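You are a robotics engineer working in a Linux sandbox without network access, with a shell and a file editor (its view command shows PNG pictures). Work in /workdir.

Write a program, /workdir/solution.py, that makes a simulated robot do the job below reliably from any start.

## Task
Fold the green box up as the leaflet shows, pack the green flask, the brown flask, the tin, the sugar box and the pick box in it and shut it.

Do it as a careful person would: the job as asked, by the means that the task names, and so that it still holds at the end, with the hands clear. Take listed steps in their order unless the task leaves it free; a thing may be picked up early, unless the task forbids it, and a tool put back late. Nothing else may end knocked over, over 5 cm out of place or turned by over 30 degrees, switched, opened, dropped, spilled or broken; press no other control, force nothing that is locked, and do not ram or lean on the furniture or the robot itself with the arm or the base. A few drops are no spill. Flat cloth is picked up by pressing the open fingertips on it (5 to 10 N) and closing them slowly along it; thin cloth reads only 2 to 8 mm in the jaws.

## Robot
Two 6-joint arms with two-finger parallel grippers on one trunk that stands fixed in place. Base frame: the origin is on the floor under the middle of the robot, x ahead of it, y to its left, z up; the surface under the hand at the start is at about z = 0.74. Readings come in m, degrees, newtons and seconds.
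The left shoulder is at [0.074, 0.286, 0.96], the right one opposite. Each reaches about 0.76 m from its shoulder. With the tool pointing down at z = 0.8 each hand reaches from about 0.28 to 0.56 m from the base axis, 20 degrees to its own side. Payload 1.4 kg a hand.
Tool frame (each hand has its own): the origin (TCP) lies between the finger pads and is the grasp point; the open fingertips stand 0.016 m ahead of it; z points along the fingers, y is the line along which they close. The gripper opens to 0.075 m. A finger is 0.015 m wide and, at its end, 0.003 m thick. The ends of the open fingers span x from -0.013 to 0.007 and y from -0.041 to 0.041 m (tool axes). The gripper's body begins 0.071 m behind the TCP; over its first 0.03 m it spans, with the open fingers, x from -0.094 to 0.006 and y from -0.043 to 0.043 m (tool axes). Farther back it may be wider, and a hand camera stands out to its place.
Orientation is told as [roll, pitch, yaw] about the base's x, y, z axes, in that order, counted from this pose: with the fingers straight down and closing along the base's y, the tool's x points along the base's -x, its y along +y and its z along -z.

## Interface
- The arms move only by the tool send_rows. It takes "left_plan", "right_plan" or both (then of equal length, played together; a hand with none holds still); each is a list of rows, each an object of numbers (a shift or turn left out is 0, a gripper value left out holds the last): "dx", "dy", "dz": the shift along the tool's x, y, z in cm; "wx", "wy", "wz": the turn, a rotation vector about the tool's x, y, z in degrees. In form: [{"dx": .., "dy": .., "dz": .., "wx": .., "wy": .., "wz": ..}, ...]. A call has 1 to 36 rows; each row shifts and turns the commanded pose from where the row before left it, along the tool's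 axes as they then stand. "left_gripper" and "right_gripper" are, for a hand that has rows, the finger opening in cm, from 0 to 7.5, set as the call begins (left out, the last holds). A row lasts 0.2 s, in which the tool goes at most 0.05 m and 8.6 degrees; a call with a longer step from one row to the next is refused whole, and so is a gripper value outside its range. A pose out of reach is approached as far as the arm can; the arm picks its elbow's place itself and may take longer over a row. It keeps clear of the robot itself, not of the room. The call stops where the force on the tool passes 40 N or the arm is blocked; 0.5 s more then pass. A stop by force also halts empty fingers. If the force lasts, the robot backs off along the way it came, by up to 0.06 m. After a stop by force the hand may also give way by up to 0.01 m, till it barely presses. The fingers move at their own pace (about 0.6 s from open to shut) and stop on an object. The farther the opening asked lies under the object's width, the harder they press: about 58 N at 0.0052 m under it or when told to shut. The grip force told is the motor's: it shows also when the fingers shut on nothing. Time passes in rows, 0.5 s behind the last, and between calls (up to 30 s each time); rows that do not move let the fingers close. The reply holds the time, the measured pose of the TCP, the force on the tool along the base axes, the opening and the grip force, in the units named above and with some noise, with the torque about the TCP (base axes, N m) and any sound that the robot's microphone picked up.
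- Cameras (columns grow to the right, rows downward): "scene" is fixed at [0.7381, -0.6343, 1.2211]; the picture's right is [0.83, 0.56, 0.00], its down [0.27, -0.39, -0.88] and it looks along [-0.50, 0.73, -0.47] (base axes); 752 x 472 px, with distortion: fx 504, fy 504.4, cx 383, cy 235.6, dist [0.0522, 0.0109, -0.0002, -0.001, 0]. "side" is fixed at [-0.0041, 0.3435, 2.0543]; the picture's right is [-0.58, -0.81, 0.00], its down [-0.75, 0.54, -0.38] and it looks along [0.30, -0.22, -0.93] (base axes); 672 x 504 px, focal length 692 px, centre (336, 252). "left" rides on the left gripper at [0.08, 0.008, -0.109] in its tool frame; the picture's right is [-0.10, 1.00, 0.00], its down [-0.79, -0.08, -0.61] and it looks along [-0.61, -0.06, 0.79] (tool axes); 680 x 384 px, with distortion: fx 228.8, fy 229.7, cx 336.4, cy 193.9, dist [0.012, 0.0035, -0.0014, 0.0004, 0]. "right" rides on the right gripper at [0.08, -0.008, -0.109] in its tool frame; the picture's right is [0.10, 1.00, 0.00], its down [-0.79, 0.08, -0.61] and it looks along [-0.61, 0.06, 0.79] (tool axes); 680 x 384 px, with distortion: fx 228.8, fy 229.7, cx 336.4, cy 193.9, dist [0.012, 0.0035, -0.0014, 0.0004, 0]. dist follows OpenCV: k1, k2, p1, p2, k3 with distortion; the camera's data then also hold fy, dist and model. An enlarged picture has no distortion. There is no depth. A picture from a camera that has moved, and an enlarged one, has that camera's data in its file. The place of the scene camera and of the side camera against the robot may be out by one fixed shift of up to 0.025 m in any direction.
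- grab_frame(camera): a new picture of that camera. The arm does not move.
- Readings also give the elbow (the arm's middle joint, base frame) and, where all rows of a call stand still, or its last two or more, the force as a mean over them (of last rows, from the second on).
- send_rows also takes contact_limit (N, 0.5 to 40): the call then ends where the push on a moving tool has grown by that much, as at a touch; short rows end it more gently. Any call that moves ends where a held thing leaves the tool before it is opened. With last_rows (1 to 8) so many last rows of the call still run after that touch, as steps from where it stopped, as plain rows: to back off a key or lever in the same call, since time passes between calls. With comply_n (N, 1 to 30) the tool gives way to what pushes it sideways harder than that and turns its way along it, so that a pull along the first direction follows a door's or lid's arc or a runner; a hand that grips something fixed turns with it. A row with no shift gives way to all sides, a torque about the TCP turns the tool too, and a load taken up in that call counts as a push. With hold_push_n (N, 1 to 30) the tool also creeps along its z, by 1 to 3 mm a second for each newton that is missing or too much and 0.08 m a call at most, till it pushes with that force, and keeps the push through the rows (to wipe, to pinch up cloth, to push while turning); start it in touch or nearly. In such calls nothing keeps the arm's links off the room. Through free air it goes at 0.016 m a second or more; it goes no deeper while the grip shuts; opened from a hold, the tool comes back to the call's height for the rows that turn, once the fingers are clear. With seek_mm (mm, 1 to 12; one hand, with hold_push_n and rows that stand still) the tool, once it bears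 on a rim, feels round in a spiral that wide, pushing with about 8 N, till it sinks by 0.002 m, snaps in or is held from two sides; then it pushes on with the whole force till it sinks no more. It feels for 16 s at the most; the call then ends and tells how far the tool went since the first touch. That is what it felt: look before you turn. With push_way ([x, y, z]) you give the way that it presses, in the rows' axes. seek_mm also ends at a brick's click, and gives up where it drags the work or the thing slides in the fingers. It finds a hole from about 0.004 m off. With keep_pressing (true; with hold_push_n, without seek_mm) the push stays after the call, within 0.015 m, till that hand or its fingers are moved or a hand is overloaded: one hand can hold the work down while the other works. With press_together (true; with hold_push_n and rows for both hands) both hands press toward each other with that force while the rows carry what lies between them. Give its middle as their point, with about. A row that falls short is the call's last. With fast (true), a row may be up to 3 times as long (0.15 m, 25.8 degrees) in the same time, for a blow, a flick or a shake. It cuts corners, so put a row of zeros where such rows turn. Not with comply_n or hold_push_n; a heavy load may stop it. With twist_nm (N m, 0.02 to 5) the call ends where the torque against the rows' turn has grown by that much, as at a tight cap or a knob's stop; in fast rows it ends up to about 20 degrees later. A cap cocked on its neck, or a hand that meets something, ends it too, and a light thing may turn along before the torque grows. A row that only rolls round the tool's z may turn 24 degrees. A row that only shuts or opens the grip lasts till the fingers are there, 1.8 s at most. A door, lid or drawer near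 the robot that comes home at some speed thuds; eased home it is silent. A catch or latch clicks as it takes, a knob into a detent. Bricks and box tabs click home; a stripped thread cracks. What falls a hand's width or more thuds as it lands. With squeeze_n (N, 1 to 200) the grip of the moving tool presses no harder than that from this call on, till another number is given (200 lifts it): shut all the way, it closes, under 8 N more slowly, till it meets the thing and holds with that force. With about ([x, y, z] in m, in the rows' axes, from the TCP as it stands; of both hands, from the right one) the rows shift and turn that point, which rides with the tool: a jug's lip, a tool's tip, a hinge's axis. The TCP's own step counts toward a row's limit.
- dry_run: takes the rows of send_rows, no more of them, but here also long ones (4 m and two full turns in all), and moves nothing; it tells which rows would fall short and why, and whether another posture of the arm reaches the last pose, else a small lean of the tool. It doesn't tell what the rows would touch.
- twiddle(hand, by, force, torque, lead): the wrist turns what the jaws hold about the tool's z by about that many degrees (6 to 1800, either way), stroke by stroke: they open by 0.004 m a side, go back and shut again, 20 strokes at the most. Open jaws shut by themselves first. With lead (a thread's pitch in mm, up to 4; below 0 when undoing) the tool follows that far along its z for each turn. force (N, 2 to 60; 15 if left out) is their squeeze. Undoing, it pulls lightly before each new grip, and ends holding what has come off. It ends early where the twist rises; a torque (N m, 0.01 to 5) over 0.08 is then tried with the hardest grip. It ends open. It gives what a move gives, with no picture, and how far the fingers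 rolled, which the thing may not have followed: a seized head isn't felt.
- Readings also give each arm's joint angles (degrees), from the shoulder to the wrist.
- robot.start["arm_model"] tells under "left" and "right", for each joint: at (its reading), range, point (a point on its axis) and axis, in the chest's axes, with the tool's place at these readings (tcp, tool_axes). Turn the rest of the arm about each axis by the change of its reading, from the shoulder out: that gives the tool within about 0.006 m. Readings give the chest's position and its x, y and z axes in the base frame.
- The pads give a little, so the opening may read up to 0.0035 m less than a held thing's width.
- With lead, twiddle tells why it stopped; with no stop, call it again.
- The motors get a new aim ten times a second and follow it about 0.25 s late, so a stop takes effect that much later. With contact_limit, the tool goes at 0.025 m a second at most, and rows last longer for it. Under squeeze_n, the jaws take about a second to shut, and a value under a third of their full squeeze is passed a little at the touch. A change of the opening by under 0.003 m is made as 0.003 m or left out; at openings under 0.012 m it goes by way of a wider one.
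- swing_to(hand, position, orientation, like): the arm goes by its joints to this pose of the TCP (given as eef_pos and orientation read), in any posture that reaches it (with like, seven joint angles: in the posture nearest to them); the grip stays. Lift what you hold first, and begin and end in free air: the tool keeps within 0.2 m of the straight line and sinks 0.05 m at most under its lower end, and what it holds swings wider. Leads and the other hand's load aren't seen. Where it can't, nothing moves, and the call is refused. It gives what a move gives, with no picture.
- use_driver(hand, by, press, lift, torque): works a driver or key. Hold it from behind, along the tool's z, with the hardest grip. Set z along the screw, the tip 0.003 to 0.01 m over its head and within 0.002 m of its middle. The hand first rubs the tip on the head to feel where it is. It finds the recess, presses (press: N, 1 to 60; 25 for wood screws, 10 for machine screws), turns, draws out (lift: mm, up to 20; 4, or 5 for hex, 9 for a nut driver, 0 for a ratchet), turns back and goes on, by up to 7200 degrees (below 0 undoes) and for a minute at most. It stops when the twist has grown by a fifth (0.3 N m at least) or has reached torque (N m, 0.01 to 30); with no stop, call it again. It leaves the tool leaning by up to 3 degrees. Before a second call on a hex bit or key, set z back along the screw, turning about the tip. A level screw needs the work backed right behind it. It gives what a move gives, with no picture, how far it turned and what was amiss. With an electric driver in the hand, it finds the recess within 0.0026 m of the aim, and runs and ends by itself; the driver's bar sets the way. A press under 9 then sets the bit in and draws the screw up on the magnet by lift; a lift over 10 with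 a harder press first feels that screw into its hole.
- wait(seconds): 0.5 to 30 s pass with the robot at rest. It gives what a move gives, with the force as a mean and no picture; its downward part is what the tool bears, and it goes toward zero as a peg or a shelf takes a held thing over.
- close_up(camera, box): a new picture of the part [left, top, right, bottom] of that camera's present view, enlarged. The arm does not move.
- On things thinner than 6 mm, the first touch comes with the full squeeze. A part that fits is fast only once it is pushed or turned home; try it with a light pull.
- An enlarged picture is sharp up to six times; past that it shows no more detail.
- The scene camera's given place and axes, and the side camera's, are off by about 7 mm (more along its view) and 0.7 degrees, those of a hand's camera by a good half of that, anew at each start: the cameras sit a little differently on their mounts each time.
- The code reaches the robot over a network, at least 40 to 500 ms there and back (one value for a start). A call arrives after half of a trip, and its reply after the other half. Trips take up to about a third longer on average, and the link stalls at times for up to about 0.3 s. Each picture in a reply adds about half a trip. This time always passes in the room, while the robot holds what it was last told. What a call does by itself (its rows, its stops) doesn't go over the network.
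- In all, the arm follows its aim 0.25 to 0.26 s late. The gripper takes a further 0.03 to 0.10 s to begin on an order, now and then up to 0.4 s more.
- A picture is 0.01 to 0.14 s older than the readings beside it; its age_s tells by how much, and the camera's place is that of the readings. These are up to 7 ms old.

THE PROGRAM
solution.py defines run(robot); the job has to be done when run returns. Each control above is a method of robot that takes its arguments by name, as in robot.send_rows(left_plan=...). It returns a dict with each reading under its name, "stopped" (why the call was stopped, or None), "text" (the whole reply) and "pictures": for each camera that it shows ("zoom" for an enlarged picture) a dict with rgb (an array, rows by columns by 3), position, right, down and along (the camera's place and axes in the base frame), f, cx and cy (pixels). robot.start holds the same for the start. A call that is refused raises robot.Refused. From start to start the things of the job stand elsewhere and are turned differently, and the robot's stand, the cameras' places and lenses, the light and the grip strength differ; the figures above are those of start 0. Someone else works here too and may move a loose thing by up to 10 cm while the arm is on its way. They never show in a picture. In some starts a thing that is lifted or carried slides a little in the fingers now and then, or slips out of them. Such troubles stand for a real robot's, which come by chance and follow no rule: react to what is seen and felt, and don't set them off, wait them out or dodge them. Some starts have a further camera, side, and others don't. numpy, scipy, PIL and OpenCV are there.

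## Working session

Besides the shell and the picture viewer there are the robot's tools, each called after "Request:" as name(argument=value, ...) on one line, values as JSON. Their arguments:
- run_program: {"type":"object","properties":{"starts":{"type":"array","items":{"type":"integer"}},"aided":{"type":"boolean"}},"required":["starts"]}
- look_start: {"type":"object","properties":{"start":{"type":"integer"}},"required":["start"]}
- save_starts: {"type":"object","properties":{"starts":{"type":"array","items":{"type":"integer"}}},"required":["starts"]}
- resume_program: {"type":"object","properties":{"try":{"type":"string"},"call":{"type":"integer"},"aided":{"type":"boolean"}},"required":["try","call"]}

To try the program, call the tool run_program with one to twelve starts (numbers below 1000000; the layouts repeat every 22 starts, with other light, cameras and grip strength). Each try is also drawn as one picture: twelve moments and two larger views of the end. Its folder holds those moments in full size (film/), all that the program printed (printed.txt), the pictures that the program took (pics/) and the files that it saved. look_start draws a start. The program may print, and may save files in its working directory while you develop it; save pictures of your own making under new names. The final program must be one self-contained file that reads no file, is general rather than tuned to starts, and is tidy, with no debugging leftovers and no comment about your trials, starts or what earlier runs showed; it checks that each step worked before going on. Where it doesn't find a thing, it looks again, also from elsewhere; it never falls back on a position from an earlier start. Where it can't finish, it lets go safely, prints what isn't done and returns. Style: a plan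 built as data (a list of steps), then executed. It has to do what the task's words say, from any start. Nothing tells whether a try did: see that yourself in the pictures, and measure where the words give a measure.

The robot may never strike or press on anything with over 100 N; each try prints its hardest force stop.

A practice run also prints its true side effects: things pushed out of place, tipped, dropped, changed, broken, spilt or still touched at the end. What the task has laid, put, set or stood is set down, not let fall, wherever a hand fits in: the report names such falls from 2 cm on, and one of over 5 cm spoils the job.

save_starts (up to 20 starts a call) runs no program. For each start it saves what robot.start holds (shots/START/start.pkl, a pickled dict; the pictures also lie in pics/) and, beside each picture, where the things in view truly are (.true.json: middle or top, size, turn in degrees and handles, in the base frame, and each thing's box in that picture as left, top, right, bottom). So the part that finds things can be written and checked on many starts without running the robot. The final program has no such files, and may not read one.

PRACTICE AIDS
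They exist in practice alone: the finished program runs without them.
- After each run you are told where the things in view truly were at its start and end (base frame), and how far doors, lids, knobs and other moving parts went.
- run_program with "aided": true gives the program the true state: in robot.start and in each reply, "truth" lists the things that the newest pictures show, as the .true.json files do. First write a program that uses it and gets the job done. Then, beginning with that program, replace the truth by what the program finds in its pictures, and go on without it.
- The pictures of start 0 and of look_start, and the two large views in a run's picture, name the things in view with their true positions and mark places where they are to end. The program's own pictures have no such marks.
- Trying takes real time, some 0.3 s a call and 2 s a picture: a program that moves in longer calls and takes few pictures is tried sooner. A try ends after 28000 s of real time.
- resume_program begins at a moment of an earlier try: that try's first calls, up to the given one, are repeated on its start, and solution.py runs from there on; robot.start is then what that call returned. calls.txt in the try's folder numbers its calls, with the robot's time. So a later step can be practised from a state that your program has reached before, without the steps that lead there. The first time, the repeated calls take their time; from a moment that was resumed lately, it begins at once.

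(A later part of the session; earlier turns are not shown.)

```bash
cd /workdir && cat src/b_box.py src/c_seeing.py
```

```text
# ---------------------------------------------------------------- the box
# Its frame lies in the middle of the base: u runs away from the robot, v toward the front wall.

THICK = .0028
Panel = namedtuple("Panel", "parent at axis outline")


def make_panels():
    """The blank's panels, from their measures in mm: each with its crease and its outline."""
    def both(half):
        return half + [(-u, v) for u, v in half[::-1]]

    table = {
        "base": (None, (0, 0), (0, 0), both([(106.4, -81.6), (106.4, 81.8)])),
        "front": ("base", (0, 81.8), (1, 0), both([(107.8, 81.8), (107.8, 135)])),
        "top": ("front", (0, 135), (1, 0), both([(103.6, 135), (103.6, 142)])),
        "inner": ("top", (0, 142), (1, 0),
                  both([(103.3, 142), (100.3, 192.2), (77, 192.2), (74.5, 195.5), (44, 195.5), (41.5, 192.2)])),
        "back": ("base", (0, -81.6), (-1, 0), both([(106.4, -134.6), (106.4, -81.6)])),
        "lid": ("back", (0, -134.6), (-1, 0), both([(102.4, -287.5), (102.4, -134.6)])),
        "flap": ("lid", (0, -287.5), (-1, 0), both([(85.3, -331.5), (98, -287.5)]))}
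    wall = [(106.4, -78.3), (159.5, -78.3), (159.5, 78.3), (106.4, 78.3)]
    ear = [(110, 78.3), (157.5, 78.3), (157.5, 118), (147.5, 138), (110, 138)]
    wing = [(101.9, -280.7), (146.8, -262), (146.8, -189.5), (137.5, -171), (129, -158), (120, -148.8),
            (110.5, -142.8), (101.9, -140.8)]
    for side, s in (("far", 1), ("near", -1)):
        def mirrored(points, t=1):
            return [(s * u, t * v) for u, v in points][::s * t]
        table[side] = ("base", (s * 106.4, 0), (0, -s), mirrored(wall))
        table[side + " front ear"] = (side, (s * 133, 78.3), (1, 0), mirrored(ear))
        table[side + " back ear"] = (side, (s * 133, -78.3), (-1, 0), mirrored(ear, -1))
        table[side + " wing"] = ("lid", (s * 101.9, -211), (0, -s), mirrored(wing))
    return {name: Panel(parent, np.array([*at, 0]) / 1000, np.array([*axis, 0.]),
                        np.array([(u, v, 0) for u, v in outline]) / 1000)
            for name, (parent, at, axis, outline) in table.items()}


PANELS = make_panels()
NAMES = list(PANELS)
FLAT = dict.fromkeys(NAMES[1:], 0.)


def frames(B, angles):
    """The pose of each panel of a box that stands at B."""
    F = {"base": B}
    for name in NAMES[1:]:
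        panel = PANELS[name]
        F[name] = F[panel.parent] @ hinged(panel.axis, angles.get(name, 0), panel.at)
    return F


def hangs_on(name, other):
    return name is not None and (name == other or hangs_on(PANELS[name].parent, other))


def inside(outline, P):
    a, b = outline[:, None], np.roll(outline, -1, 0)[:, None]
    x, y = P[None, :, 0], P[None, :, 1]
    at = (b[..., 0] - a[..., 0]) * (y - a[..., 1]) / (b[..., 1] - a[..., 1] + 1e-12) + a[..., 0]
    return (((a[..., 1] > y) != (b[..., 1] > y)) & (x < at)).sum(0) % 2 == 1


def first_hit(F, eye, P):
    """Where the rays from eye through the points P first meet a panel, as a share of the way to P."""
    first = np.full(len(P), np.inf)
    for name, panel in PANELS.items():
        I = inv(F[name])
        e = apply(I, eye)
        d = apply(I, P) - e
        t = -e[2] / np.where(np.abs(d[:, 2]) < 1e-9, 1e-9, d[:, 2])
        first = np.where((t > 0) & (t < first) & inside(panel.outline, e + d * t[:, None]), t, first)
    return first


class Marks:
    """Points along the panels' outlines and on their faces, to compare with a picture."""

    def __init__(self):
        edge, face = [], []
        for i, (name, panel) in enumerate(PANELS.items()):
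            joined = [p.outline for n, p in PANELS.items() if n == panel.parent or p.parent == name]
            for a, b in zip(panel.outline, np.roll(panel.outline, -1, 0)):
                count, along = round(np.linalg.norm(b - a) / .006), unit(b - a)
                out = np.cross(along, UP)
                for s in (np.arange(count) + .5) / count if count > 1 else ():
                    p = a + (b - a) * s
                    edge.append((i, *p, *along, *out, not any(inside(o, p[None] + out * .005)[0] for o in joined)))
            low, high = panel.outline.min(0), panel.outline.max(0)
            grid = np.array([(u, v, 0) for u in np.arange(low[0] + .007, high[0] - .004, .013)
                             for v in np.arange(low[1] + .007, high[1] - .004, .013)]).reshape(-1, 3)
            face += [(i, *p) for p in grid[inside(panel.outline, grid)]]
        edge, face = np.array(edge), np.array(face)
        self.panel, self.cut = edge[:, 0].astype(int), edge[:, 10] > 0
        self.point, self.along, self.out = edge[:, 1:4], edge[:, 4:7], edge[:, 7:10]
        self.face_panel, self.face = face[:, 0].astype(int), face[:, 1:]
        self.hangs = np.array([[hangs_on(name, other) for other in NAMES] for name in NAMES])

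    def faces(self, F):
        T = np.array([F[name] for name in NAMES])[self.face_panel]
        return np.einsum("nij,nj->ni", T[:, :3, :3], self.face) + T[:, :3, 3]


MARKS = Marks()


class Crease:
    """A panel's crease as it lies in the room, at a place along it."""

    def __init__(self, F, name, along):
        panel = PANELS[name]
        parent, flat = F[panel.parent], np.cross(UP, panel.axis)
        self.length = ((panel.outline - panel.at) @ flat).max()
        self.at = apply(parent, np.where(panel.axis != 0, along, panel.at))
        self.flat, self.up, self.axis = (parent[:3, :3] @ d for d in (flat, UP, panel.axis))

    def out(self, angle):
        """The direction from the crease along the panel, folded by that angle."""
        return rot(self.axis, angle) @ self.flat

    def inward(self, angle):
        """The direction in which the panel folds on."""
        return rot(self.axis, angle) @ self.up


# ---------------------------------------------------------------- seeing the box

def camera_pose(picture):
    U, _, V = np.linalg.svd(np.column_stack([picture["right"], picture["down"], picture["along"]]))
    return pose(U @ V, picture["position"])


def project(picture, C, P):
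    """The pixels at which a camera at C sees the points P; far outside for what lies behind it."""
    Q = apply(inv(C), P)
    x, y = (np.where(Q[..., 2] > .01, Q[..., i] / np.maximum(Q[..., 2], .01), 99) for i in (0, 1))
    k1, k2, p1, p2, k3 = picture.get("dist", (0,) * 5)
    r = np.minimum(x * x + y * y, 4)
    x, y = x * k + 2 * p1 * x * y + p2 * (r + 2 * x * x), y * k + p1 * (r + 2 * y * y) + 2 * p2 * x * y
    return np.stack([picture["f"] * x + picture["cx"], picture.get("fy", picture["f"]) * y + picture["cy"]], -1)


def rays(picture, xy):
    K = np.array([[picture["f"], 0, picture["cx"]], [0, picture.get("fy", picture["f"]), picture["cy"]], [0, 0, 1]])
    dist = np.array(picture.get("dist", (0,) * 5), float)
    flat = cv2.undistortPoints(np.asarray(xy, float).reshape(-1, 1, 2), K, dist)[:, 0]
    return np.column_stack([flat, np.ones(len(flat))])


def sample(image, xy):
    xy = np.clip(xy, -99, 9999).astype(np.float32)
    return cv2.remap(image, xy[..., 0], xy[..., 1], cv2.INTER_LINEAR, borderMode=cv2.BORDER_CONSTANT)


def dot(a, b):
    return (a * b).sum(-1)


def hand_hulls(width):
    """The corners of convex pieces that cover a hand, in its tool frame (given in mm from the fingertips)."""
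    w = width * 500
    fingers = [[(x, s * (w + y), up) for up, back, thick in ((-2, -9, 4), (60, -94, 28), (84, -94, 30)) for x in (8, back)
                for y in (-1, thick)] for s in (-1, 1)]
    body = itertools.product((10, -96), (-52, 52), (83, 105))
    wrist = itertools.product((0, -90), (-45, 45), (105, 260))
    return [np.array(list(piece)) * [.001, .001, -.001] + TIP for piece in (*fingers, body, wrist)]


class Sight:
    """A picture, the pose of its camera, and which of its pixels are green or hidden by a hand."""

    def __init__(self, picture, C, hands=()):
        self.picture, self.C = picture, C
        r, g, b = cv2.split(cv2.GaussianBlur(picture["rgb"].astype(np.float32), (0, 0), .8))
        self.greenness = g - (r + b) / 2
        self.green = ((g > 1.14 * r + 2) & (g > 1.04 * b + 2) & (g > 20)).astype(np.uint8)
        self.open = np.zeros(g.shape, np.float32)
        self.open[3:-3, 3:-3] = 1
        for T, width in hands:
            for piece in hand_hulls(width):
                xy = project(picture, C, apply(T, piece))
                xy = xy[np.abs(xy).max(1) < 3000]
                if len(xy) > 2:
                    cv2.fillConvexPoly(self.open, cv2.convexHull(np.round(xy).astype(np.int32)), 0)
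        self.open = cv2.erode(self.open, np.ones((5, 5), np.uint8))
        self.vote = self.open * (2. * self.green - 1).astype(np.float32)

    def edges(self, C, F, reach, only=True):
        """The marks at which a green face should end, with how far off and how clearly it does so."""
        eye, T = C[:3, 3], np.array([F[name] for name in NAMES])[MARKS.panel]
        P, along, out = (np.einsum("nij,nj->ni", T[:, :3, :3], v) for v in (MARKS.point, MARKS.along, MARKS.out))
        facing = T[:, :3, 2] * np.sign(dot(eye - T[:, :3, 3], T[:, :3, 2]))[:, None]
        P = P + T[:, :3, 3] + facing * THICK / 2
        xy = project(self.picture, C, P)
        i = np.flatnonzero((sample(self.open, xy[None])[0] > .9) & only)
        P, along, out, facing, xy = P[i], along[i], out[i], facing[i], xy[i]
        slope = np.stack([(project(self.picture, C, P + e * 1e-4) - xy) / 1e-4 for e in np.eye(3)], 1)
        n = np.einsum("ni,nij->nj", along, slope)[:, ::-1] * [1, -1]
        n /= np.linalg.norm(n, axis=1, keepdims=True) + 1e-12
        slope = np.einsum("nij,nj->ni", slope, n)
        flip = np.sign(dot(slope, out))[:, None]
        n, slope = n * flip, slope * flip
        aside = slope / (dot(slope, slope)[:, None] + 1e-12)
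        gap = np.maximum(3, .004 * np.linalg.norm(slope, axis=1))[:, None]
        free = np.isinf(first_hit(F, eye, P + aside * gap)) & np.isinf(first_hit(F, eye, P + aside * gap * 2))
        rim = MARKS.cut[i] & (-dot(slope, facing) * THICK > 1.2) & (P[:, 2] > F["base"][2, 3] + .008)
        keep = free | rim & (first_hit(F, eye, P + out * .001) > .985)
        i, P, xy, n, slope = i[keep], P[keep], xy[keep], n[keep], slope[keep]
        if not len(i):
            return i, P, slope, np.zeros(0), np.zeros(0)
        steps = np.arange(-reach - 2, reach + 2.1, .5)
        line = xy[:, None] + n[:, None] * steps[None, :, None]
        profile, seen = sample(self.greenness, line), sample(self.open, line) > .9
        drop = (profile[:, :-4] - profile[:, 4:]) * seen[:, :-4] * seen[:, 4:]
        clear = np.clip(drop / (.3 * np.maximum(profile[:, :-4], 0) + 3), 0, 1.5)
        j = np.clip((clear * np.exp(-.5 * (steps[2:-2] / (.8 * reach + 1)) ** 2)).argmax(1), 2, len(steps) - 7)
        rows = np.arange(len(i))
        near = np.maximum(drop[rows[:, None], j[:, None] + np.arange(-2, 3)], 0) ** 2 + 1e-9
        off = steps[j + 2] + near @ np.arange(-1, 1.1, .5) / near.sum(1)
        return i, P, slope, off, np.clip(clear[rows, j] * 1.5 - .5, 0, 1)

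    def evidence(self, C, F, name):
        """How well a panel, and what hangs on it, lies where the picture shows it."""
        k = NAMES.index(name)
        _, _, _, off, clear = self.edges(C, F, 4, MARKS.hangs[MARKS.panel, k])
        xy = project(self.picture, C, MARKS.faces(F)[MARKS.hangs[MARKS.face_panel, k]])
        wrong = np.minimum(sample(self.vote, xy[None]), 0).sum()
        return (clear / (1 + (off / 4) ** 2) - .3).sum() + wrong

    def fit(self, start, B, angles, spread, reaches=(12, 8, 5, 3, 3), camera=(.0015, .3), box=(.01, 3)):
        """Fits the box's place, its folds and the camera's pose, each as free as its spread lets it."""
        prior = np.r_[[box[0]] * 2, np.radians(box[1]), [camera[0]] * 3, [np.radians(camera[1])] * 3,
                      np.radians([spread.get(name, .01) for name in NAMES[1:]])]
        x = np.zeros(len(prior))

        def state():
            turned = pose(Rotation.from_rotvec(x[6:9]).as_matrix() @ start[:3, :3], start[:3, 3] + x[3:6])
            return (shifted(B, (x[0], x[1], 0)) @ pose(rot(UP, np.degrees(x[2]))), turned,
                    {name: angles[name] + d for name, d in zip(NAMES[1:], np.degrees(x[9:]))})

        for reach in reaches:
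            place, C, folds = state()
            F = frames(place, folds)
            i, P, slope, off, clear = self.edges(C, F, reach)
            hinges = [dot(slope, np.cross(F[name][:3, :3] @ PANELS[name].axis, P - apply(F[name], PANELS[name].at)))
                      * MARKS.hangs[MARKS.panel[i], k] for k, name in enumerate(NAMES) if k]
            J = np.column_stack([slope[:, :2], dot(slope, np.cross(UP, P - place[:3, 3])), -slope,
                                 -np.cross(P - C[:3, 3], slope), *hinges])
            step, left = np.zeros(len(x)), off
            for scale in (1, .6, .35, .35):
                w = .4 * clear / (1 + (left / (reach * scale + .3)) ** 2) ** 2
                H = J.T @ (J * w[:, None]) + np.diag(prior ** -2.)
                step = np.linalg.solve(H, J.T @ (w * off) - x / prior ** 2)
                left = off - J @ step
            x += step
        place, C, folds = state()
        good = (clear > .3) & (np.abs(left) < 1.3)
        doubt = np.sqrt(np.diag(np.linalg.inv(H)))
        votes = sample(self.vote, project(self.picture, C, MARKS.faces(frames(place, folds)))[None])
        return Fit(place, C, folds, dict(zip(NAMES[1:], np.degrees(doubt[9:]))), int(good.sum()),
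                   good.sum() / max(len(good), 1), (votes > .5).sum() / max((np.abs(votes) > .5).sum(), 1))

    def search(self, B, angles, span=.13, turn=36):
        """The places round B at which the box would cover the most green, the best first."""
        P = MARKS.faces(frames(np.eye(4), angles))[::2]
        grid = np.array([(u, v, 0) for u in np.arange(-span, span + .001, .01) for v in np.arange(-span, span + .001, .01)])
        found = []
        for yaw in range(-turn, turn + 1, 4):
            turned = B @ pose(rot(UP, yaw))
            score = sample(self.vote, project(self.picture, self.C, apply(turned, P)[None] + grid[:, None])).sum(1)
            found.append((score.max(), shifted(turned, grid[score.argmax()])))
        return [place for _, place in sorted(found, key=lambda f: -f[0])]

    def refold(self, C, B, angles, names):
        """The angles with each named fold set to where the picture speaks most for it."""
        angles = dict(angles)
        for name in names:
            tried = np.arange(0, 126, 4.)
            angles[name] = max(tried, key=lambda a: self.evidence(C, frames(B, {**angles, name: a}), name))
        return angles


Fit = namedtuple("Fit", "place camera angles doubt count share cover")


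def flat_distances():
    """The signed distance to the flat blank's outline, on a grid of 1 mm."""
    mask = np.zeros((800, 1000), np.uint8)
    for panel in PANELS.values():
        cv2.fillPoly(mask, [np.round((panel.outline[:, 1::-1] * 1000 + [550, 400]) * 16).astype(np.int32)], 1, shift=4)
    mask = cv2.morphologyEx(mask, cv2.MORPH_CLOSE, np.ones((7, 7), np.uint8))
    return (cv2.distanceTransform(1 - mask, cv2.DIST_L2, 5) - cv2.distanceTransform(mask, cv2.DIST_L2, 5)) / 1000


FLAT_DISTANCES = flat_distances()


def find_blank(sight, guess=None):
    """The camera's pose in the frame of the flat blank, or None if the picture does not show the blank."""
    count, labels, stats, _ = cv2.connectedComponentsWithStats(
        cv2.morphologyEx(sight.green, cv2.MORPH_CLOSE, np.ones((5, 5), np.uint8)))
    if count < 2:
        return None
    blob = (labels == 1 + stats[1:, 4].argmax()).astype(np.uint8)
    xy = max(cv2.findContours(blob, cv2.RETR_EXTERNAL, cv2.CHAIN_APPROX_NONE)[0], key=len)[:, 0]
    light = sight.picture["rgb"].mean(2)
    dark = ((light < .62 * np.median(light[blob > 0])) & (blob == 0)).astype(np.uint8)
    dark = cv2.dilate(cv2.morphologyEx(dark, cv2.MORPH_OPEN, np.ones((6, 6), np.uint8)), np.ones((9, 9), np.uint8))
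    xy = xy[(sight.open[xy[:, 1], xy[:, 0]] > 0) & (dark[xy[:, 1], xy[:, 0]] == 0)]
    if len(xy) < 80:
        return None
    body = np.argwhere(blob)[:, ::-1]
    border, body = (rays(sight.picture, p[::max(1, len(p) // n)]) for p, n in ((xy, 250), (body, 150)))

    def on_card(X, D):
        d = D @ X[:3, :3].T
        return X[:3, 3] + d * ((THICK / 2 - X[2, 3]) / np.minimum(d[:, 2], -.03))[:, None]

    def distance(X, D):
        return ndimage.map_coordinates(FLAT_DISTANCES, (on_card(X, D)[:, :2] * 1000 + [400, 550]).T, order=1, mode="nearest")

    def moved(x, X):
        return planar(x[0], x[1], x[6], x[2]) @ nudge(X, np.r_[0, 0, 0, np.radians(x[3:6])])

    def misfit(x, X):
        X = moved(x, X)
        return np.r_[distance(X, border), np.maximum(distance(X, body), 0), x[3:6] * .001, x[6] * .3]

    if guess is None:
        X = shifted(sight.C, -TABLE * UP)
        X = shifted(X, -np.percentile(on_card(X, border), (3, 97), 0).mean(0) * [1, 1, 0])
        seeds = [planar(0, v, 0, yaw) @ X for yaw in range(0, 360, 30) for v in (-.13, -.065, 0)]
    else:
        seeds = [inv(guess) @ sight.C]
    found = []
    for X in seeds:
        x = np.zeros(7)
        for scale in (.03, .01, .004):
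            x = least_squares(misfit, x, args=(X,), loss="cauchy", f_scale=scale, max_nfev=15,
                              x_scale=[.01, .01, 2, 2, 2, 2, .01]).x
        r = misfit(x, X)
        found.append((np.mean(np.abs(r[:len(border)]) < .003) - np.mean(r[len(border):-4] > .003), moved(x, X)))
    X = max(found, key=lambda f: f[0])[1]
    fit = sight.fit(X, np.eye(4), FLAT, {}, (6, 4, 3, 3), camera=(.02, 6), box=(1e-6, 1e-4))
    return fit.camera if fit.count > 60 and fit.share > .5 and fit.cover > .75 else None
```

```bash
cd /workdir && cat src/d_goods.py dev/hands.py dev/job.py
```

```text
# ---------------------------------------------------------------- seeing the goods
# A good's frame lies in the middle of its underside, x along its length (toward a flask's cap).

BOARD = .008
Good = namedtuple("Good", "length width height colour label hold squeeze")
GOODS = {"green flask": Good(.094, .04, .02, "olive", "purple", -.012, 14),
         "brown flask": Good(.094, .04, .02, "brown", "black", -.012, 14),
         "tin": Good(.049, .049, .019, "red", None, 0, 9),
         "sugar box": Good(.056, .04, .02, "white", None, 0, 5),
         "pick box": Good(.085, .028, .018, "yellow", None, 0, 5)}


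def colour_maps(rgb):
    """For each colour of the goods and their board, how much each pixel has it, from 0 to 1."""
    f = cv2.GaussianBlur(rgb.astype(np.float32), (0, 0), .6) + 1
    grey = f[(f.min(2) > .8 * f.max(2)) & (f.max(2) > 70) & (f.max(2) < 245)]
    grey = np.median(grey, 0) if len(grey) else np.full(3, 150, np.float32)
    hue, strength, light = cv2.split(cv2.cvtColor(f / grey, cv2.COLOR_RGB2HSV))

    def over(x, low, high):
        return np.clip((x - low) / (high - low), 0, 1)

    def tone(low, high, least):
        return over(np.abs((hue - (low + high) / 2 + 180) % 360 - 180), (high - low) / 2 + 3, (high - low) / 2 - 3) \
            * over(strength, least - .06, least + .06)

    pale = cv2.morphologyEx(f.min(2), cv2.MORPH_CLOSE, np.ones((5, 5), np.uint8))
    around = cv2.medianBlur(np.clip(f.max(2), 0, 255).astype(np.uint8), 151).astype(np.float32) + 1
    return {"red": tone(-18, 9, .22), "brown": tone(6, 24, .38), "tan": tone(24, 43, .25), "yellow": tone(45, 62, .3),
            "olive": tone(63, 110, .3), "purple": tone(252, 325, .2),
            "black": over(strength, .42, .3) * over(f.max(2) / around, .85, .65),
            "white": over(strength, .25, .17) * over(pale / around, .85, 1.1)}


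def good_shape(good):
    """Points on a good's body, on its label and in a band round it, and the weight of each."""
    x, y = (a.ravel() for a in np.meshgrid(np.arange(-.06, .0601, .004), np.arange(-.036, .0361, .003)))

    def beyond(low, high, half):
        return np.maximum(np.abs(x - (low + high) / 2) - (high - low) / 2, np.abs(y) - half)

    label, cap = np.zeros(len(x), bool), np.zeros(len(x), bool)
    if good.label:
        outside, label, cap = beyond(-.047, .019, .02), beyond(-.034, .006, .011) < 0, beyond(.03, .047, .007) < 0
        body = (outside < 0) & (beyond(-.038, .01, .014) > 0)
        outside = np.minimum(outside, beyond(0, .047, .008))
    else:
        square = beyond(-good.length / 2, good.length / 2, good.width / 2)
        outside = np.hypot(x, y) - good.width / 2 if good.length == good.width else square
        body = outside < 0
    band, share = (outside > .003) & (outside < .01), .55 if good.label else 1
    parts = [(good.colour, body, share), (good.colour, band, -.8), (good.label, label, .3), ("brown", cap, .15)]
    return [(colour, np.column_stack([x[m], y[m]]), w) for colour, m, w in parts if m.any()], np.column_stack([x[band], y[band]])


def find_good(sight, name, near, span):
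    """The pose of a good that lies within span of a place, and how well it matches (1 at best)."""
    if not hasattr(sight, "colours"):
        sight.colours = colour_maps(sight.picture["rgb"])
    good, cell, eye = GOODS[name], .0015, sight.C[:3, 3]
    parts, band = good_shape(good)
    half = int((span + .08) / cell)
    offsets = np.stack(np.meshgrid(*[np.arange(-half, half + 1)] * 2, [0], indexing="ij"), -1)[:, :, 0] * cell
    middle = np.array([near[0], near[1], TABLE + (BOARD + good.height) / 2])
    xy = project(sight.picture, sight.C, middle + offsets)
    maps = {colour: sample(sight.colours[colour] * sight.open, xy) for colour in {"tan", *(p[0] for p in parts)}}

    def mean(image, cells, points, yaw):
        at = cells[:, None] + np.round(points @ rot(UP, yaw)[:2, :2].T / cell).astype(int)
        return image[at[..., 0], at[..., 1]].mean(1)

    def best(centre, reach, stride, yaws):
        cells = centre + np.array(list(itertools.product(range(-reach, reach + 1, stride), repeat=2)))
        scores = np.array([sum(w * mean(maps[colour], cells, points, yaw) for colour, points, w in parts) for yaw in yaws])
        top = np.argwhere(scores > scores.max() - .015)
        top = top[np.abs(cells[top[:, 1]] - cells[scores.max(0).argmax()]).max(1) < 6]
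        top = top[np.abs(yaws[top[:, 0]] - yaws[scores.max(1).argmax()]) < 13]
        return scores.max(), cells[top[:, 1]].mean(0), yaws[top[:, 0]].mean()

    turn = 360 if good.label else 1 if good.length == good.width else 180
    _, centre, yaw = best(np.array([half, half]), int(span / cell), 3, np.arange(0, turn, 12))
    score, centre, yaw = best(np.round(centre).astype(int), 4, 1, yaw + np.arange(-12, 13, 2))
    base = TABLE + BOARD * (mean(maps["tan"], np.round(centre).astype(int)[None], band, yaw)[0] > .2)
    ray = middle + [*(centre - half) * cell, 0] - eye
    at = eye + ray * (base + good.height / 2 - eye[2]) / ray[2]
    return planar(at[0], at[1], base, yaw), score


import re
from collections import namedtuple
TIP = np.array([0, 0, .016])
UP = np.array([0, 0, 1.])
Way = namedtuple("Way", "pose force speed free rest at", defaults=((0, 0, 0), .1, False, 0, TIP))
class Trouble(Exception):
    pass
def attitude(az, a=0, b=0):
    """Fingers down, the camera toward the azimuth az, the hand's top leaning by a toward x and by b toward y."""
    return Rot.from_rotvec(np.radians([-b, a, 0])).as_matrix() @ tool(-UP, rot(UP, az)[:, 0])
def tip_pose(R, p, y=0, x=0):
    return pose(R, np.asarray(p, float) - R @ (x, y, TIP[2]))
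def shifted(T, d):
    return pose(p=d) @ T
class Hands:
    """Moves the hands along true poses, making up for the joints' friction and give."""
    def __init__(self, robot):
        self.robot = robot; self.r = robot.start; self.log = []
        self.arm = {h: Arm(h) for h in HANDS}
        self.cmd, self.aim, self.lead, self.force = {}, {}, {}, {}
        for h in HANDS: self.resync(h)
    def resync(self, h):
        self.cmd[h] = read_pose(self.r, h); self.aim[h] = self.q(h); self.lead[h] = np.zeros(6); self.force[h] = np.r_[0, 0, 0, TIP]
    def q(self, h): return ik(h, read_pose(self.r, h))[0]
    def now(self, h): return self.arm[h].true_pose(self.q(h))
    def goal(self, h): return self.arm[h].true_pose(self.aim[h])
    def camera(self, h): return self.now(h) @ self.arm[h].mount()
    def width(self, h): return self.r[h + "_gripper_width"]
    def felt(self, h):
        """The force that the fingers exert, as the give of the joints tells it."""
        q = self.q(h); T, P, A = fk(h, q, True); trail, sag = friction(h, q, self.force[h]); w = 1 / np.radians(trail)
        give = np.radians(ik(h, self.cmd[h])[0] - q - self.lead[h] * trail + sag)
        return np.linalg.lstsq(np.cross(A, apply(T, self.force[h][3:]) - P) * (w / STIFFNESS)[:, None], give * w, rcond=None)[0]
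    def take(self, r, tag=""):
        if "left_eef_pos" in r: self.r = r
        self.log.append({**self.r, **r, "tag": tag, "pictures": dict(r["pictures"]), "T": {h: self.now(h) for h in HANDS}, "goal": {h: self.goal(h) for h in HANDS}, "aim": dict(self.aim), "lead": dict(self.lead), "cmd": dict(self.cmd), "force": dict(self.force), "mount": {h: self.arm[h].mount() for h in HANDS}, "B": getattr(self, "B", None), "angles": dict(getattr(self, "angles", {}))})
        return r
    def picture(self, cam, tag=""):
        return self.take(self.robot.grab_frame(camera=cam), tag)["pictures"][cam]
    def track(self, h, ways):
        """Per row, the joints' aim and the force to exert."""
        rows = [(self.aim[h], self.force[h])]; last = self.goal(h)
        for w in [ways] if isinstance(ways, Way) else ways:
            to = last if w.pose is None else w.pose; q0, f0 = rows[-1]
            if w.free:
                q1, margin = self.arm[h].joints_for(to)
                n = int(np.abs((q1 - q0) / [4, 4, 5, 6, 6, 8]).max()) + 1
                part = [(q, margin) for q in np.linspace(q0, q1, n + 1)[1:]]
            else:
                D = inv(last) @ to
                n = int(max(np.linalg.norm(D[:3, 3]) / w.speed, np.linalg.norm(rotvec(D[:3, :3])) / 35, np.linalg.norm(w.force - f0[:3]) / 35) / .2) + 1
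                part = [self.arm[h].joints_for(blend(last, to, (k + 1) / n)) for k in range(n)]
            if min(m for _, m in part) < -3: raise Trouble("the %s hand does not reach so far %s" % (h, np.round(min(part, key=lambda p: p[1])[0])))
            rows += [(q, f0 + (np.r_[w.force, w.at] - f0) * (k + 1) / n) for k, (q, _) in enumerate(part)]
            rows += rows[-1:] * w.rest; last = to
        return rows[1:]
    def go(self, left=None, right=None, grips=None, tag="", **options):
        grips = grips or {}
        ways = {h: w for h, w in (("left", left), ("right", right)) if w is not None}
        tracks = {h: self.track(h, w) for h, w in ways.items()}
        for h in grips: tracks.setdefault(h, [(self.aim[h], self.force[h])])
        aims = {h: [] for h in tracks}; count = max(map(len, tracks.values()))
        for h, rows in tracks.items():
            rows = rows + rows[-1:] * (count - len(rows))
            for (q, force), (after, _) in zip(rows, rows[1:] + rows[-1:]):
                self.lead[h] = np.clip(self.lead[h] + 6 * (q - self.aim[h]), -1, 1)
                self.aim[h], self.force[h] = q, force
                aims[h].append(self.command(h, (after - q) / .2))
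        return self.send(aims, grips, tag, **options)
    def command(self, h, rate=0):
        trail, sag = friction(h, self.aim[h], self.force[h])
        q = self.aim[h] + self.lead[h] * trail - sag + strain(h, self.aim[h], self.force[h]) + LATER * rate
        return fk(h, np.clip(q, LIM[:, 0] + .3, LIM[:, 1] - .3))
    def send(self, aims, grips, tag, **options):
        fine = {h: [] for h in aims}; last = dict(self.cmd)
        for row in zip(*aims.values()):
            steps = [inv(last[h]) @ T for h, T in zip(aims, row)]
            n = int(max(max(np.linalg.norm(D[:3, 3]) / .048, np.linalg.norm(rotvec(D[:3, :3])) / 8.4) for D in steps)) + 1
            for h, T in zip(aims, row):
                fine[h] += [blend(last[h], T, (k + 1) / n) for k in range(n)]; last[h] = T
        count = len(fine[h])
        for first in range(0, count, 36):
            args = {h + "_gripper": float(np.clip(w * 100, 0, 7.5)) for h, w in grips.items()}
            for h in fine:
                args[h + "_plan"] = []
                for T in fine[h][first:first + 36]:
                    D = inv(self.cmd[h]) @ T; self.cmd[h] = T
                    args[h + "_plan"].append(dict(zip(("dx", "dy", "dz", "wx", "wy", "wz"), map(float, [*D[:3, 3] * 100, *rotvec(D[:3, :3])]))))
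            r = self.take(self.robot.send_rows(**args, **options), tag)
            if r["stopped"] and "left the tool" in r["stopped"]:
                done = first + int(re.search(r"row (\d+)", r["stopped"]).group(1)) - 1
                rest = {h: fine[h][done:] if h in fine else [self.cmd[h]] * (count - done) for h in HANDS}
                self.cmd = {h: read_pose(r, h) for h in HANDS}
                return self.send({h: [blend(self.cmd[h], rest[h][0], t) for t in (.3, .6)] + rest[h] for h in HANDS}, grips, tag, **options)
            why = r["stopped"] or next((line for line in r["text"].splitlines() if "out of reach" in line), None)
            if why:
                for h in HANDS if r["stopped"] else fine: self.resync(h)
                raise Trouble(why)
        return r
    def settle(self, h, tol=.0025, rounds=2):
        """Works off what the friction has left of the way."""
        for _ in range(rounds):
            if np.linalg.norm(self.now(h)[:3, 3] - self.goal(h)[:3, 3]) < tol: return
            e = self.aim[h] - self.q(h); lead = self.lead[h] + e / friction(h, self.aim[h], self.force[h])[0]
            self.lead[h] = np.where(np.abs(e) < .1, self.lead[h], np.where(e * self.lead[h] > 0, lead, np.sign(e) * .75))
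            self.send({h: [self.command(h)] * 2}, {}, "settle")
    def eased(self, h, T, y=0):
        """T, leaning about the fingertips toward the shoulder as far as the arm needs."""
        tip = apply(T, (0, y, TIP[2])); axis = np.cross(tip - self.arm[h].foot[:3, 3], UP)
        for lean in range(0, 60, 2):
            E = tip_pose(rot(axis, lean) @ T[:3, :3], tip, y); q = self.arm[h].joints_for(E)[0]
            if q[2] > 38 and q[3] < 84: break
        return E
    def over(self, h, T, height=.09):
        """The ways up from where the hand is, across at that height over the table and down to T."""
        def high(T): return self.eased(h, shifted(T, UP * max(0, TABLE + height - apply(T, TIP)[2])))
        return [Way(None), Way(high(self.goal(h))), Way(high(T), free=True), Way(T, speed=.08)]
import itertools
Good = namedtuple("Good", "length width height hold squeeze")
GOODS = {"green flask": Good(.094, .04, .02, -.012, 12), "brown flask": Good(.094, .04, .02, -.012, 12), "tin": Good(.049, .049, .019, 0, 8),
         "sugar box": Good(.056, .04, .02, 0, 5), "pick box": Good(.085, .028, .018, 0, 5)}
def lean_pose(h, p, tilt, spin=0, lean=0):
    e = unit((np.asarray(p) - [.06, .3 if h == "left" else -.3, 0]) * [1, 1, 0])
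    return tip_pose(rot(np.cross(e, UP), tilt) @ rot(e, lean) @ rot(UP, spin) @ tool(-UP, -e), p)
PARK = {"left": tip_pose(attitude(200), (.3, .45, .92)), "right": tip_pose(attitude(180), (.33, -.3, .95))}
class Crease:
    """A panel's hinge as it lies in the room, at a place along it."""
    def __init__(self, F, name, along):
        parent, at, axis, _ = PANELS[name]; R = F[parent][:3, :3]
        a = np.array([*axis, 0.]); d = np.cross(UP, a); c = np.array([*at, 0]) / 1000
        self.length = ((OUTLINE[name] - c) @ d).max()
        self.at = apply(F[parent], np.where(a != 0, along, c)); self.flat, self.up, self.axis = R @ d, R @ UP, R @ a
    def out(self, angle): return rot(self.axis, angle) @ self.flat
    def inward(self, angle): return rot(self.axis, angle) @ self.up
def touching(R, p, push):
    """The pose in which the end of the shut fingers touches p, pushing that way."""
    y, x = abs(R[:, 1] @ push), abs(R[:, 0] @ push)
    return tip_pose(R, p - push * (.003 * y + .006 * x))
class Job(Hands):
    def __init__(self, robot):
        super().__init__(robot); self.angles = {}
    def see_flat(self, h):
        pic = self.picture(h, "cal"); C = self.camera(h)
        X, _ = find_blank(pic, C, self.B)
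        if X is None: return
        C2, n, total = fit_camera(pic, frames(self.B, {}), self.B @ X, reaches=(6, 4, 3))
        if n > 60 and n > .55 * total: self.arm[h].learn(self.q(h), C2)
        if n < .55 * total: print("cal", h, n, total, np.round((C2 @ inv(self.arm[h].mount()) - C @ inv(self.arm[h].mount()))[:3, 3] * 1000))
    def find(self):
        P = self.robot.start["pictures"]; self.fixed = {c: P[c] for c in ("scene", "side") if c in P}
        flat = frames(np.eye(4), {})
        X = {c: fit_camera(P[c], flat, find_blank(P[c], cam_pose(P[c]))[0], reaches=(6, 4, 3))[0] for c in ("left", "scene")}
< truncated lines 241-247 >
...g(self, to, press=20):
        G = tip_pose(attitude(180), (0, -.05, .0014)); down = -press * UP
        pull = down + press * .5 * unit((to @ G - self.B @ G)[:3, 3])
        self.go(self.over("left", shifted(self.B @ G, .01 * UP)) + [Way(self.B @ G, speed=.03), Way(None, down, rest=1)], grips={"left": .075})
        self.go([Way(None, pull), Way(to @ G, pull, .06, rest=1), Way(None, down), Way(None), Way(shifted(to @ G, .06 * UP))]); self.B = to
    def hold(self, h, at, att, force=20):
        T = self.B @ tip_pose(attitude(*att), (*at, .0014))
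        self.go(**{h: self.over(h, shifted(T, .012 * UP)) + [Way(T, speed=.03), Way(None, -force * UP, rest=1)]}, grips={h: 0})
    def park(self, h):
        self.go(**{h: self.over(h, PARK[h])[:3]})
    def pinch(self, h, name, along, att, peak=42, press=20, push=5, squeeze=11, length=None, height=.09, slide=.008, behind=.009):
        """Takes the flat panel between its edge and its crease and rolls it up a little."""
        c = Crease(frames(self.B, self.angles), name, along); R = self.B[:3, :3] @ attitude(*att); L = length or c.length
        s = np.sign(R[:, 1] @ c.flat); w = L + behind; edge = c.at + c.flat * L - UP * THICK / 2; down = -press * UP - c.flat * push
        def bear(k): return (0, -s * k * w / 2, TIP[2])
        def landing(roll, gap, z=0): return tip_pose(rot(c.axis, roll) @ R, edge + c.flat * gap + UP * z, s * w / 2)
        def rolled(roll, z=0): return tip_pose(rot(c.axis, roll) @ R, c.at - c.flat * behind + UP * (THICK / 2 + z), -s * w / 2)
        self.go(**{h: self.over(h, landing(-6, slide, .015), height) + [Way(None)]}, grips={h: w}, squeeze_n=200); self.settle(h); self.show(h, "hover", [name])
        self.go(**{h: [Way(landing(-6, slide), speed=.03), Way(None, -4 * UP, at=bear(-1)), Way(landing(-6, -.001), -4 * UP - c.flat * 4, .03, rest=1, at=bear(-1))]}); self.show(h, "slid", [name])
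        self.go(**{h: Way(rolled(-4), down, at=bear(.4))}); self.show(h, "press", [name])
        self.go(**{h: Way(None, down, rest=4, at=bear(.4))}, grips={h: L - .009}, squeeze_n=squeeze); self.show(h, "close %.0f" % self.r[h + "_gripper_force"], [name])
        self.go(**{h: [Way(rolled(r), down, at=bear(np.interp(r, (-4, -1), (.4, 1)))) for r in (*range(-3, 5), 6, 9, *np.linspace(14, peak, 6))]}); self.show(h, "roll %.0f" % self.r[h + "_gripper_force"], [name, "top", "inner"])
        held = self.width(h) > L - .0075
        self.go(**{h: [Way(None, at=bear(1)), Way(rolled(peak, .01)), Way(rolled(peak / 2, .03)), Way(rolled(0, .04))]}, grips={h: .075}, squeeze_n=200); self.show(h, "off", [name])
        self.angles[name] = 15
    def sweep(self, h, name, along, att, angles, need=3.5, cap=7, extra=0, length=None, height=.09, w=.075, only=None, dwell=8, stay=False, clear=.009, firm=0):
        """Pushes the raised panel round its crease with the inside of one finger."""
        c = Crease(frames(self.B, self.angles), name, along); R = self.B[:3, :3] @ attitude(*att); start = self.angles[name]; L = length or c.length
        y = np.sign(R[:, 1] @ c.flat) * w / 2 if w else -np.sign(R[:, 1] @ c.flat) * .003; tip = (0, y, TIP[2]); depth = min(.013, L * np.sin(np.radians(start)))
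        def at(a, gap=0):
            if a < 89: return tip_pose(R, c.at + c.out(a) * L + c.flat * (gap + .001) - UP * depth, y)
            return tip_pose(R, c.at + c.out(a) * (L - .012) - c.inward(a) * (THICK / 2 + gap), y)
        def force(a, f): return c.inward(a) * f * min(1, .2 + (a - start) / 50) - c.out(a) * np.interp(a, (45, 80), (3.5, 0))
        self.go(**{h: self.over(h, shifted(at(start, clear), .012 * UP), height)}, grips={h: w}); self.settle(h)
        ways = [Way(at(start, clear), speed=.04), Way(at(start), force(start, need), .03, at=tip)]; last = start
        for end in angles:
            self.go(**{h: ways + [Way(at(a), force(a, need), .05, at=tip) for a in np.linspace(last, end, int((end - last) / 15) + 2)[1:]]}); last = end; ways = []
            self.show(h, "sweep %d" % end, only or [name])
            if end >= 90: need = np.clip(self.felt(h) @ c.inward(end) + (extra if end == angles[-2] else 0), 1, cap)
        if stay: return
        if firm:
            def level(ways):
                self.go(**{h: ways + [Way(at(firm - 3), c.inward(163) * 8, .03, rest=1, at=tip)]})
                return apply(self.now(h), tip)[2]
            top = level([]); self.show(h, "light", only or [name, name + " front ear"])
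            for f in (22, 26, 29, 31, 33, 33):
                sunk = top - level([Way(at(firm), c.inward(163) * f, .03, rest=3, at=tip)]); self.show(h, "firm %d sunk %.1f" % (f, sunk * 1000), only or [name, name + " front ear"])
                if sunk > (L - .012) * (np.sin(np.radians(139)) - np.sin(np.radians(firm))): break
            last = firm
        self.take(self.robot.wait(seconds=dwell)); self.show(h, 'dwelt', only or [name, name + " front ear"])
        back = np.linspace(last, 90, 4)[1:]
        self.go(**{h: [Way(at(a, .002), force(a, need) * (a - 90) / (last - 90), .06, at=tip) for a in back] + [Way(at(90, .015)), Way(shifted(at(90, .015), .04 * UP))]}); self.show(h, "free", only or [name, name + " front ear"])
        self.angles[name] = last * .57
    def turn_ear(self, h, name, peak=140, lean=90):
        """Takes the ear between the fingers and turns it in about its crease."""
        side = name.split()[0]; s = 1 if side == "far" else -1
        c = Crease(frames(self.B, {side: lean}), name, s * .1354); start = self.angles.get(name, 0); down = -np.sign(c.axis[2]) * c.axis
        def at(a, z=0): return tip_pose(tool(down, s * c.out(max(a, 0))), c.at + c.out(a) * (.037 + s * .009) - down * z)
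        self.go(**{h: self.over(h, at(start, .035))}, grips={h: .035}); self.settle(h)
        self.go(**{h: Way(at(start), speed=.05)}); self.go(grips={h: .004}); self.show(h, "fork", [name, side])
        self.go(**{h: [Way(at(a)) for a in np.linspace(start, peak, 11)[1:]]}); self.show(h, "turned", [name, side])
        self.take(self.robot.wait(seconds=5)); self.show(h, "dwelt", [name, side])
        self.go(**{h: [Way(at(a)) for a in np.linspace(peak, 80, 6)[1:]]})
        self.go(**{h: [Way(None), Way(at(80, .05))]}, grips={h: .014}); self.show(h, "free", [name, side])
        self.angles[name] = peak - 60
    def press_ear(self, h, name, peak=163):
        """Presses the turned ear on toward its side wall with the shut fingers."""
        side = name.split()[0]; s = 1 if side == "far" else -1; start = self.angles[name]
        c = Crease(frames(self.B, {side: 89}), name, s * .1454); down = -np.sign(c.axis[2]) * c.axis
        def at(a, gap=0, z=0, push=0): return Way(tip_pose(tool(down, s * c.out(a)), c.at + c.out(a) * (.034 + s * .004) - c.inward(a) * (.008 + gap) - down * z), c.inward(a) * push)
        self.go(**{h: self.over(h, at(start, .009, .025).pose)}, grips={h: 0}); self.settle(h)
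        self.go(**{h: [at(start, .009), at(start)] + [at(a, push=np.interp(a, (start, peak), (.5, 1.5))) for a in np.linspace(start, peak, 8)[1:]]}); self.show(h, "pressed", [name, side])
        self.take(self.robot.wait(seconds=5))
        self.go(**{h: [at(a) for a in np.linspace(peak, 85, 5)[1:]] + [at(85, .005), at(85, .005, .035)]}); self.show(h, "free", [name, side])
    def roll_in(self, h, along=-.02):
        """Holds the upright front wall with one finger and rolls the inner wall down with the other."""
        R = self.B[:3, :3] @ attitude(180); u, v = self.B[:3, 0], self.B[:3, 1]; N = ["front", "top", "inner", "far", "far front ear", "near", "near front ear"]
        def at(roll, w, z, push=0, down=0, k=1, lean=4): return Way(tip_pose(rot(u, -roll) @ R, apply(self.B, (along, .0832 + z * np.radians(lean), z)), w / 2), -v * push - UP * down, .04, at=(0, k * w / 2, TIP[2]))
        self.go(**{h: at(45, .075, .049, 2.5)}); self.show(h, "rolled", N)
        for w in (.062, .05, .038): self.go(**{h: at(45, w, .049, 2.5)}, grips={h: w})
        self.show(h, "over", N)
        self.go(**{h: at(20, .038, .046, 1.5, 3, -1)}); self.show(h, "20", N)
        self.go(**{h: at(0, .038, .043, 0, 4, -1)}); self.show(h, "down", N)
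        for w, z in ((.031, .03), (.024, .018)):
            self.go(**{h: at(0, w, z, 0, 4, -1)}, grips={h: w}); self.show(h, "w%d" % (w * 1000), N)
        self.go(**{h: at(0, .015, .016, 0, 2, -1)}, grips={h: .015}); self.show(h, "w15", N)
        self.go(**{h: [at(0, .009, .016, lean=0), Way(None, rest=2)]}, grips={h: 0}, squeeze_n=15); self.show(h, "sq15", N)
        self.go(**{h: Way(None, rest=3)}, grips={h: 0}, squeeze_n=30); self.show(h, "sq30", N)
    def fold_back(self, h, to, peak=72):
        """Takes the tray by its front wall and tips it over onto the lid, which stays on the table."""
        G = tip_pose(attitude(180, -15, 0), (0, .0783, .026)); c = np.array([0, -.0816, 0]); N = ["back", "lid", "front", "top", "inner"]
        def at(B, a): R = rot((1, 0, 0), a); return B @ pose(p=(0, .0011 * a, 0)) @ pose(R, c - R @ c) @ G
        self.go(**{h: self.over(h, shifted(self.B @ G, .045 * UP))}, grips={h: .035}, squeeze_n=200); self.settle(h)
        self.go(**{h: Way(self.B @ G, speed=.05)}); self.go(**{h: Way(None, rest=5)}, grips={h: 0}, squeeze_n=30); self.show(h, "grip", N)
        for part in ((10, 20, 30), (45, 60, peak)):
            self.go(**{h: [Way(at(self.B, a), -UP * 2) for a in part]}); self.show(h, "tipped", N)
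        self.take(self.robot.wait(seconds=6)); self.show(h, "dwelt", N)
        self.go(**{h: [Way(at(blend(to, self.B, a / peak), a)) for a in np.linspace(peak, 0, 6)[1:]]}); self.show(h, "down", N); self.B = to
        self.go(**{h: [Way(None, rest=2), Way(shifted(to @ G, .06 * UP))]}, grips={h: .035}, squeeze_n=200); self.show(h, "free", N)
    def grip_front(self, h="left"):
        G = tip_pose(attitude(180, -15, 0), (0, .0783, .026))
        self.go(**{h: self.over(h, shifted(self.B @ G, .045 * UP), .12)}, grips={h: .035}, squeeze_n=200); self.settle(h)
        self.go(**{h: Way(self.B @ G, speed=.05)}); self.go(**{h: Way(None, rest=5)}, grips={h: 0}, squeeze_n=30); self.show(h, "grip", ["back", "lid"])
        return G
    def on_lid(self, back, lid, r, gap=0, u=-.03, att=(180, -25, -47)):
        """The right hand's pose with its shut fingers behind the lid, r from the lid's crease."""
        def out(a): return np.array([0, -np.cos(np.radians(a)), np.sin(np.radians(a))])
        a = back + lid; p = np.array([u, -.0816, 0]) + .053 * out(back) + .1529 * out(a) - (.1529 - r) * out(max(a, 60)) + (.0045 + gap) * out(max(a, 60) - 90)
        return self.B @ tip_pose(attitude(*att), p)
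    def raise_lid(self, to, peak=25):
        N = ["back", "lid", "flap"]; G = self.grip_front(); b = self.angles["back"]
        self.go(Way(to @ G, -2 * UP, .06, rest=1)); self.B = to
        self.go(right=self.over("right", self.on_lid(b, 0, .133, .025), .16), grips={"right": 0}); self.show("right", "behind", N)
        self.go(right=[Way(self.on_lid(a, 0, .133), speed=.08) for a in np.linspace(b, 90, 6)]); self.show("right", "upright", N)
        self.go(right=[Way(self.on_lid(90, a, .133), speed=.08) for a in np.linspace(0, peak, 3)[1:]]); self.show("right", "over", N)
        self.take(self.robot.wait(seconds=6))
        self.go(right=[Way(self.on_lid(a, peak * (a - 45) / 45, .133)) for a in np.linspace(90, 45, 5)[1:]] + [Way(self.on_lid(45, 0, .133, .03))]); self.show("right", "free", N)
        self.go([Way(None, rest=2), Way(shifted(to @ G, .06 * UP))], grips={"left": .035}, squeeze_n=200)
    def grasp_for(self, h, name, X, spins=(0, 180)):
        """The grasp, in the thing's frame, that needs the least tilt."""
        best = None
        for spin, tilt in itertools.product(spins, sorted(range(-44, 31, 4), key=abs)):
            G = tip_pose(attitude(spin) @ rot((0, 1, 0), tilt), (GOODS[name].hold, 0, .006))
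            fits = [self.arm[h].joints_for(shifted(Y @ G, .03 * UP)) for Y in X]
            margin = min(min(m, q[2] - 32) for q, m in fits); cost = abs(tilt) + 10 * max(0, 6 - margin) - .02 * margin
            if best is None or cost < best[0]: best = cost, G
        return best[1]
    def lift(self, h, name, X, G, height=.1):
        good = GOODS[name]
        self.go(**{h: self.over(h, shifted(X @ G, .035 * UP), height)}, grips={h: good.width + .022}, squeeze_n=200); self.settle(h); self.picture(h, "hover " + name)
        self.go(**{h: Way(X @ G, speed=.05)}); self.go(**{h: Way(None, rest=4)}, grips={h: good.width - .012}, squeeze_n=good.squeeze); self.show(h, "gripped %.0f" % self.r[h + "_gripper_force"], ["lid"])
    def lay(self, h, name, T, height, gap=.01, shove=(0, 0, 0)):
        self.go(**{h: self.over(h, shifted(T, .03 * UP), height)}); self.settle(h); self.picture(h, "held " + name)
        self.go(**{h: [Way(T, speed=.04), Way(None, -1.5 * UP), Way(shifted(T, shove), -UP, .03)]}); self.show(h, "down", ["lid"])
        self.go(**{h: Way(None, rest=1)}, grips={h: GOODS[name].width + gap}, squeeze_n=200)
        self.go(**{h: Way(shifted(self.goal(h), .06 * UP), speed=.07)})
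    def shut_lid(self):
        N = ["back", "lid", "flap", "far wing", "near wing", "far back ear"]; b, l = self.angles["back"], self.angles["lid"]
        def guide(v, z, lean): return self.B @ tip_pose(attitude(180, 0, lean), (0, v + .003, z))
        self.go(self.over("left", guide(.095, .03, 30), .12) + [Way(guide(.084, .025, 30), speed=.04)], self.over("right", self.on_lid(b, l, .133, .025), .2), grips={"left": 0, "right": 0}); self.show("right", "behind", N)
        self.go(right=[Way(self.on_lid(a, l, .133), speed=.08) for a in np.linspace(b, 88, 4)]); self.show("right", "upright", N)
        self.go(right=[Way(self.on_lid(88, a, np.interp(a, (l, 55), (.133, .09))), speed=.08) for a in np.linspace(l, 55, 5)[1:]]); self.show("right", "over", N); self.zoom((0, 0, .08), .3)
        self.go([Way(guide(.1, .03, 30)), Way(guide(.105, .066, 22))], Way(self.on_lid(88, 71, .09), -UP * 3, .05)); self.show("right", "low", N); self.zoom((0, 0, .08), .3); self.picture("left", "v")
        self.go([Way(guide(.092, .066, 22)), Way(guide(.08, .061, 22), -self.B[:3, 1] * 2, .03), Way(guide(.07, .059, 22), -self.B[:3, 1] * 4, .03, rest=1)]); self.show("left", "flap", N); self.zoom((0, 0, .08), .3); self.picture("left", "v")
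        self.go(right=Way(self.on_lid(89, 80, .09), -UP * 6, .03, rest=1)); self.show("right", "entered", N); self.zoom((0, 0, .08), .3)
        self.go([Way(guide(.085, .07, 22)), Way(guide(.11, .12, 22))]); self.show("left", "away", N)
        self.go(right=[Way(self.on_lid(90, 90, .09), -UP * 6, .03), Way(None, -UP * 14, rest=3)]); self.show("right", "home", N); self.take(self.robot.wait(seconds=6))
        self.go(right=[Way(None), Way(self.on_lid(90, 90, .09, .06))]); self.show("right", "free", N); self.take(self.robot.wait(seconds=10)); self.zoom((0, 0, .08), .3); self.show("right", "later", N)
```

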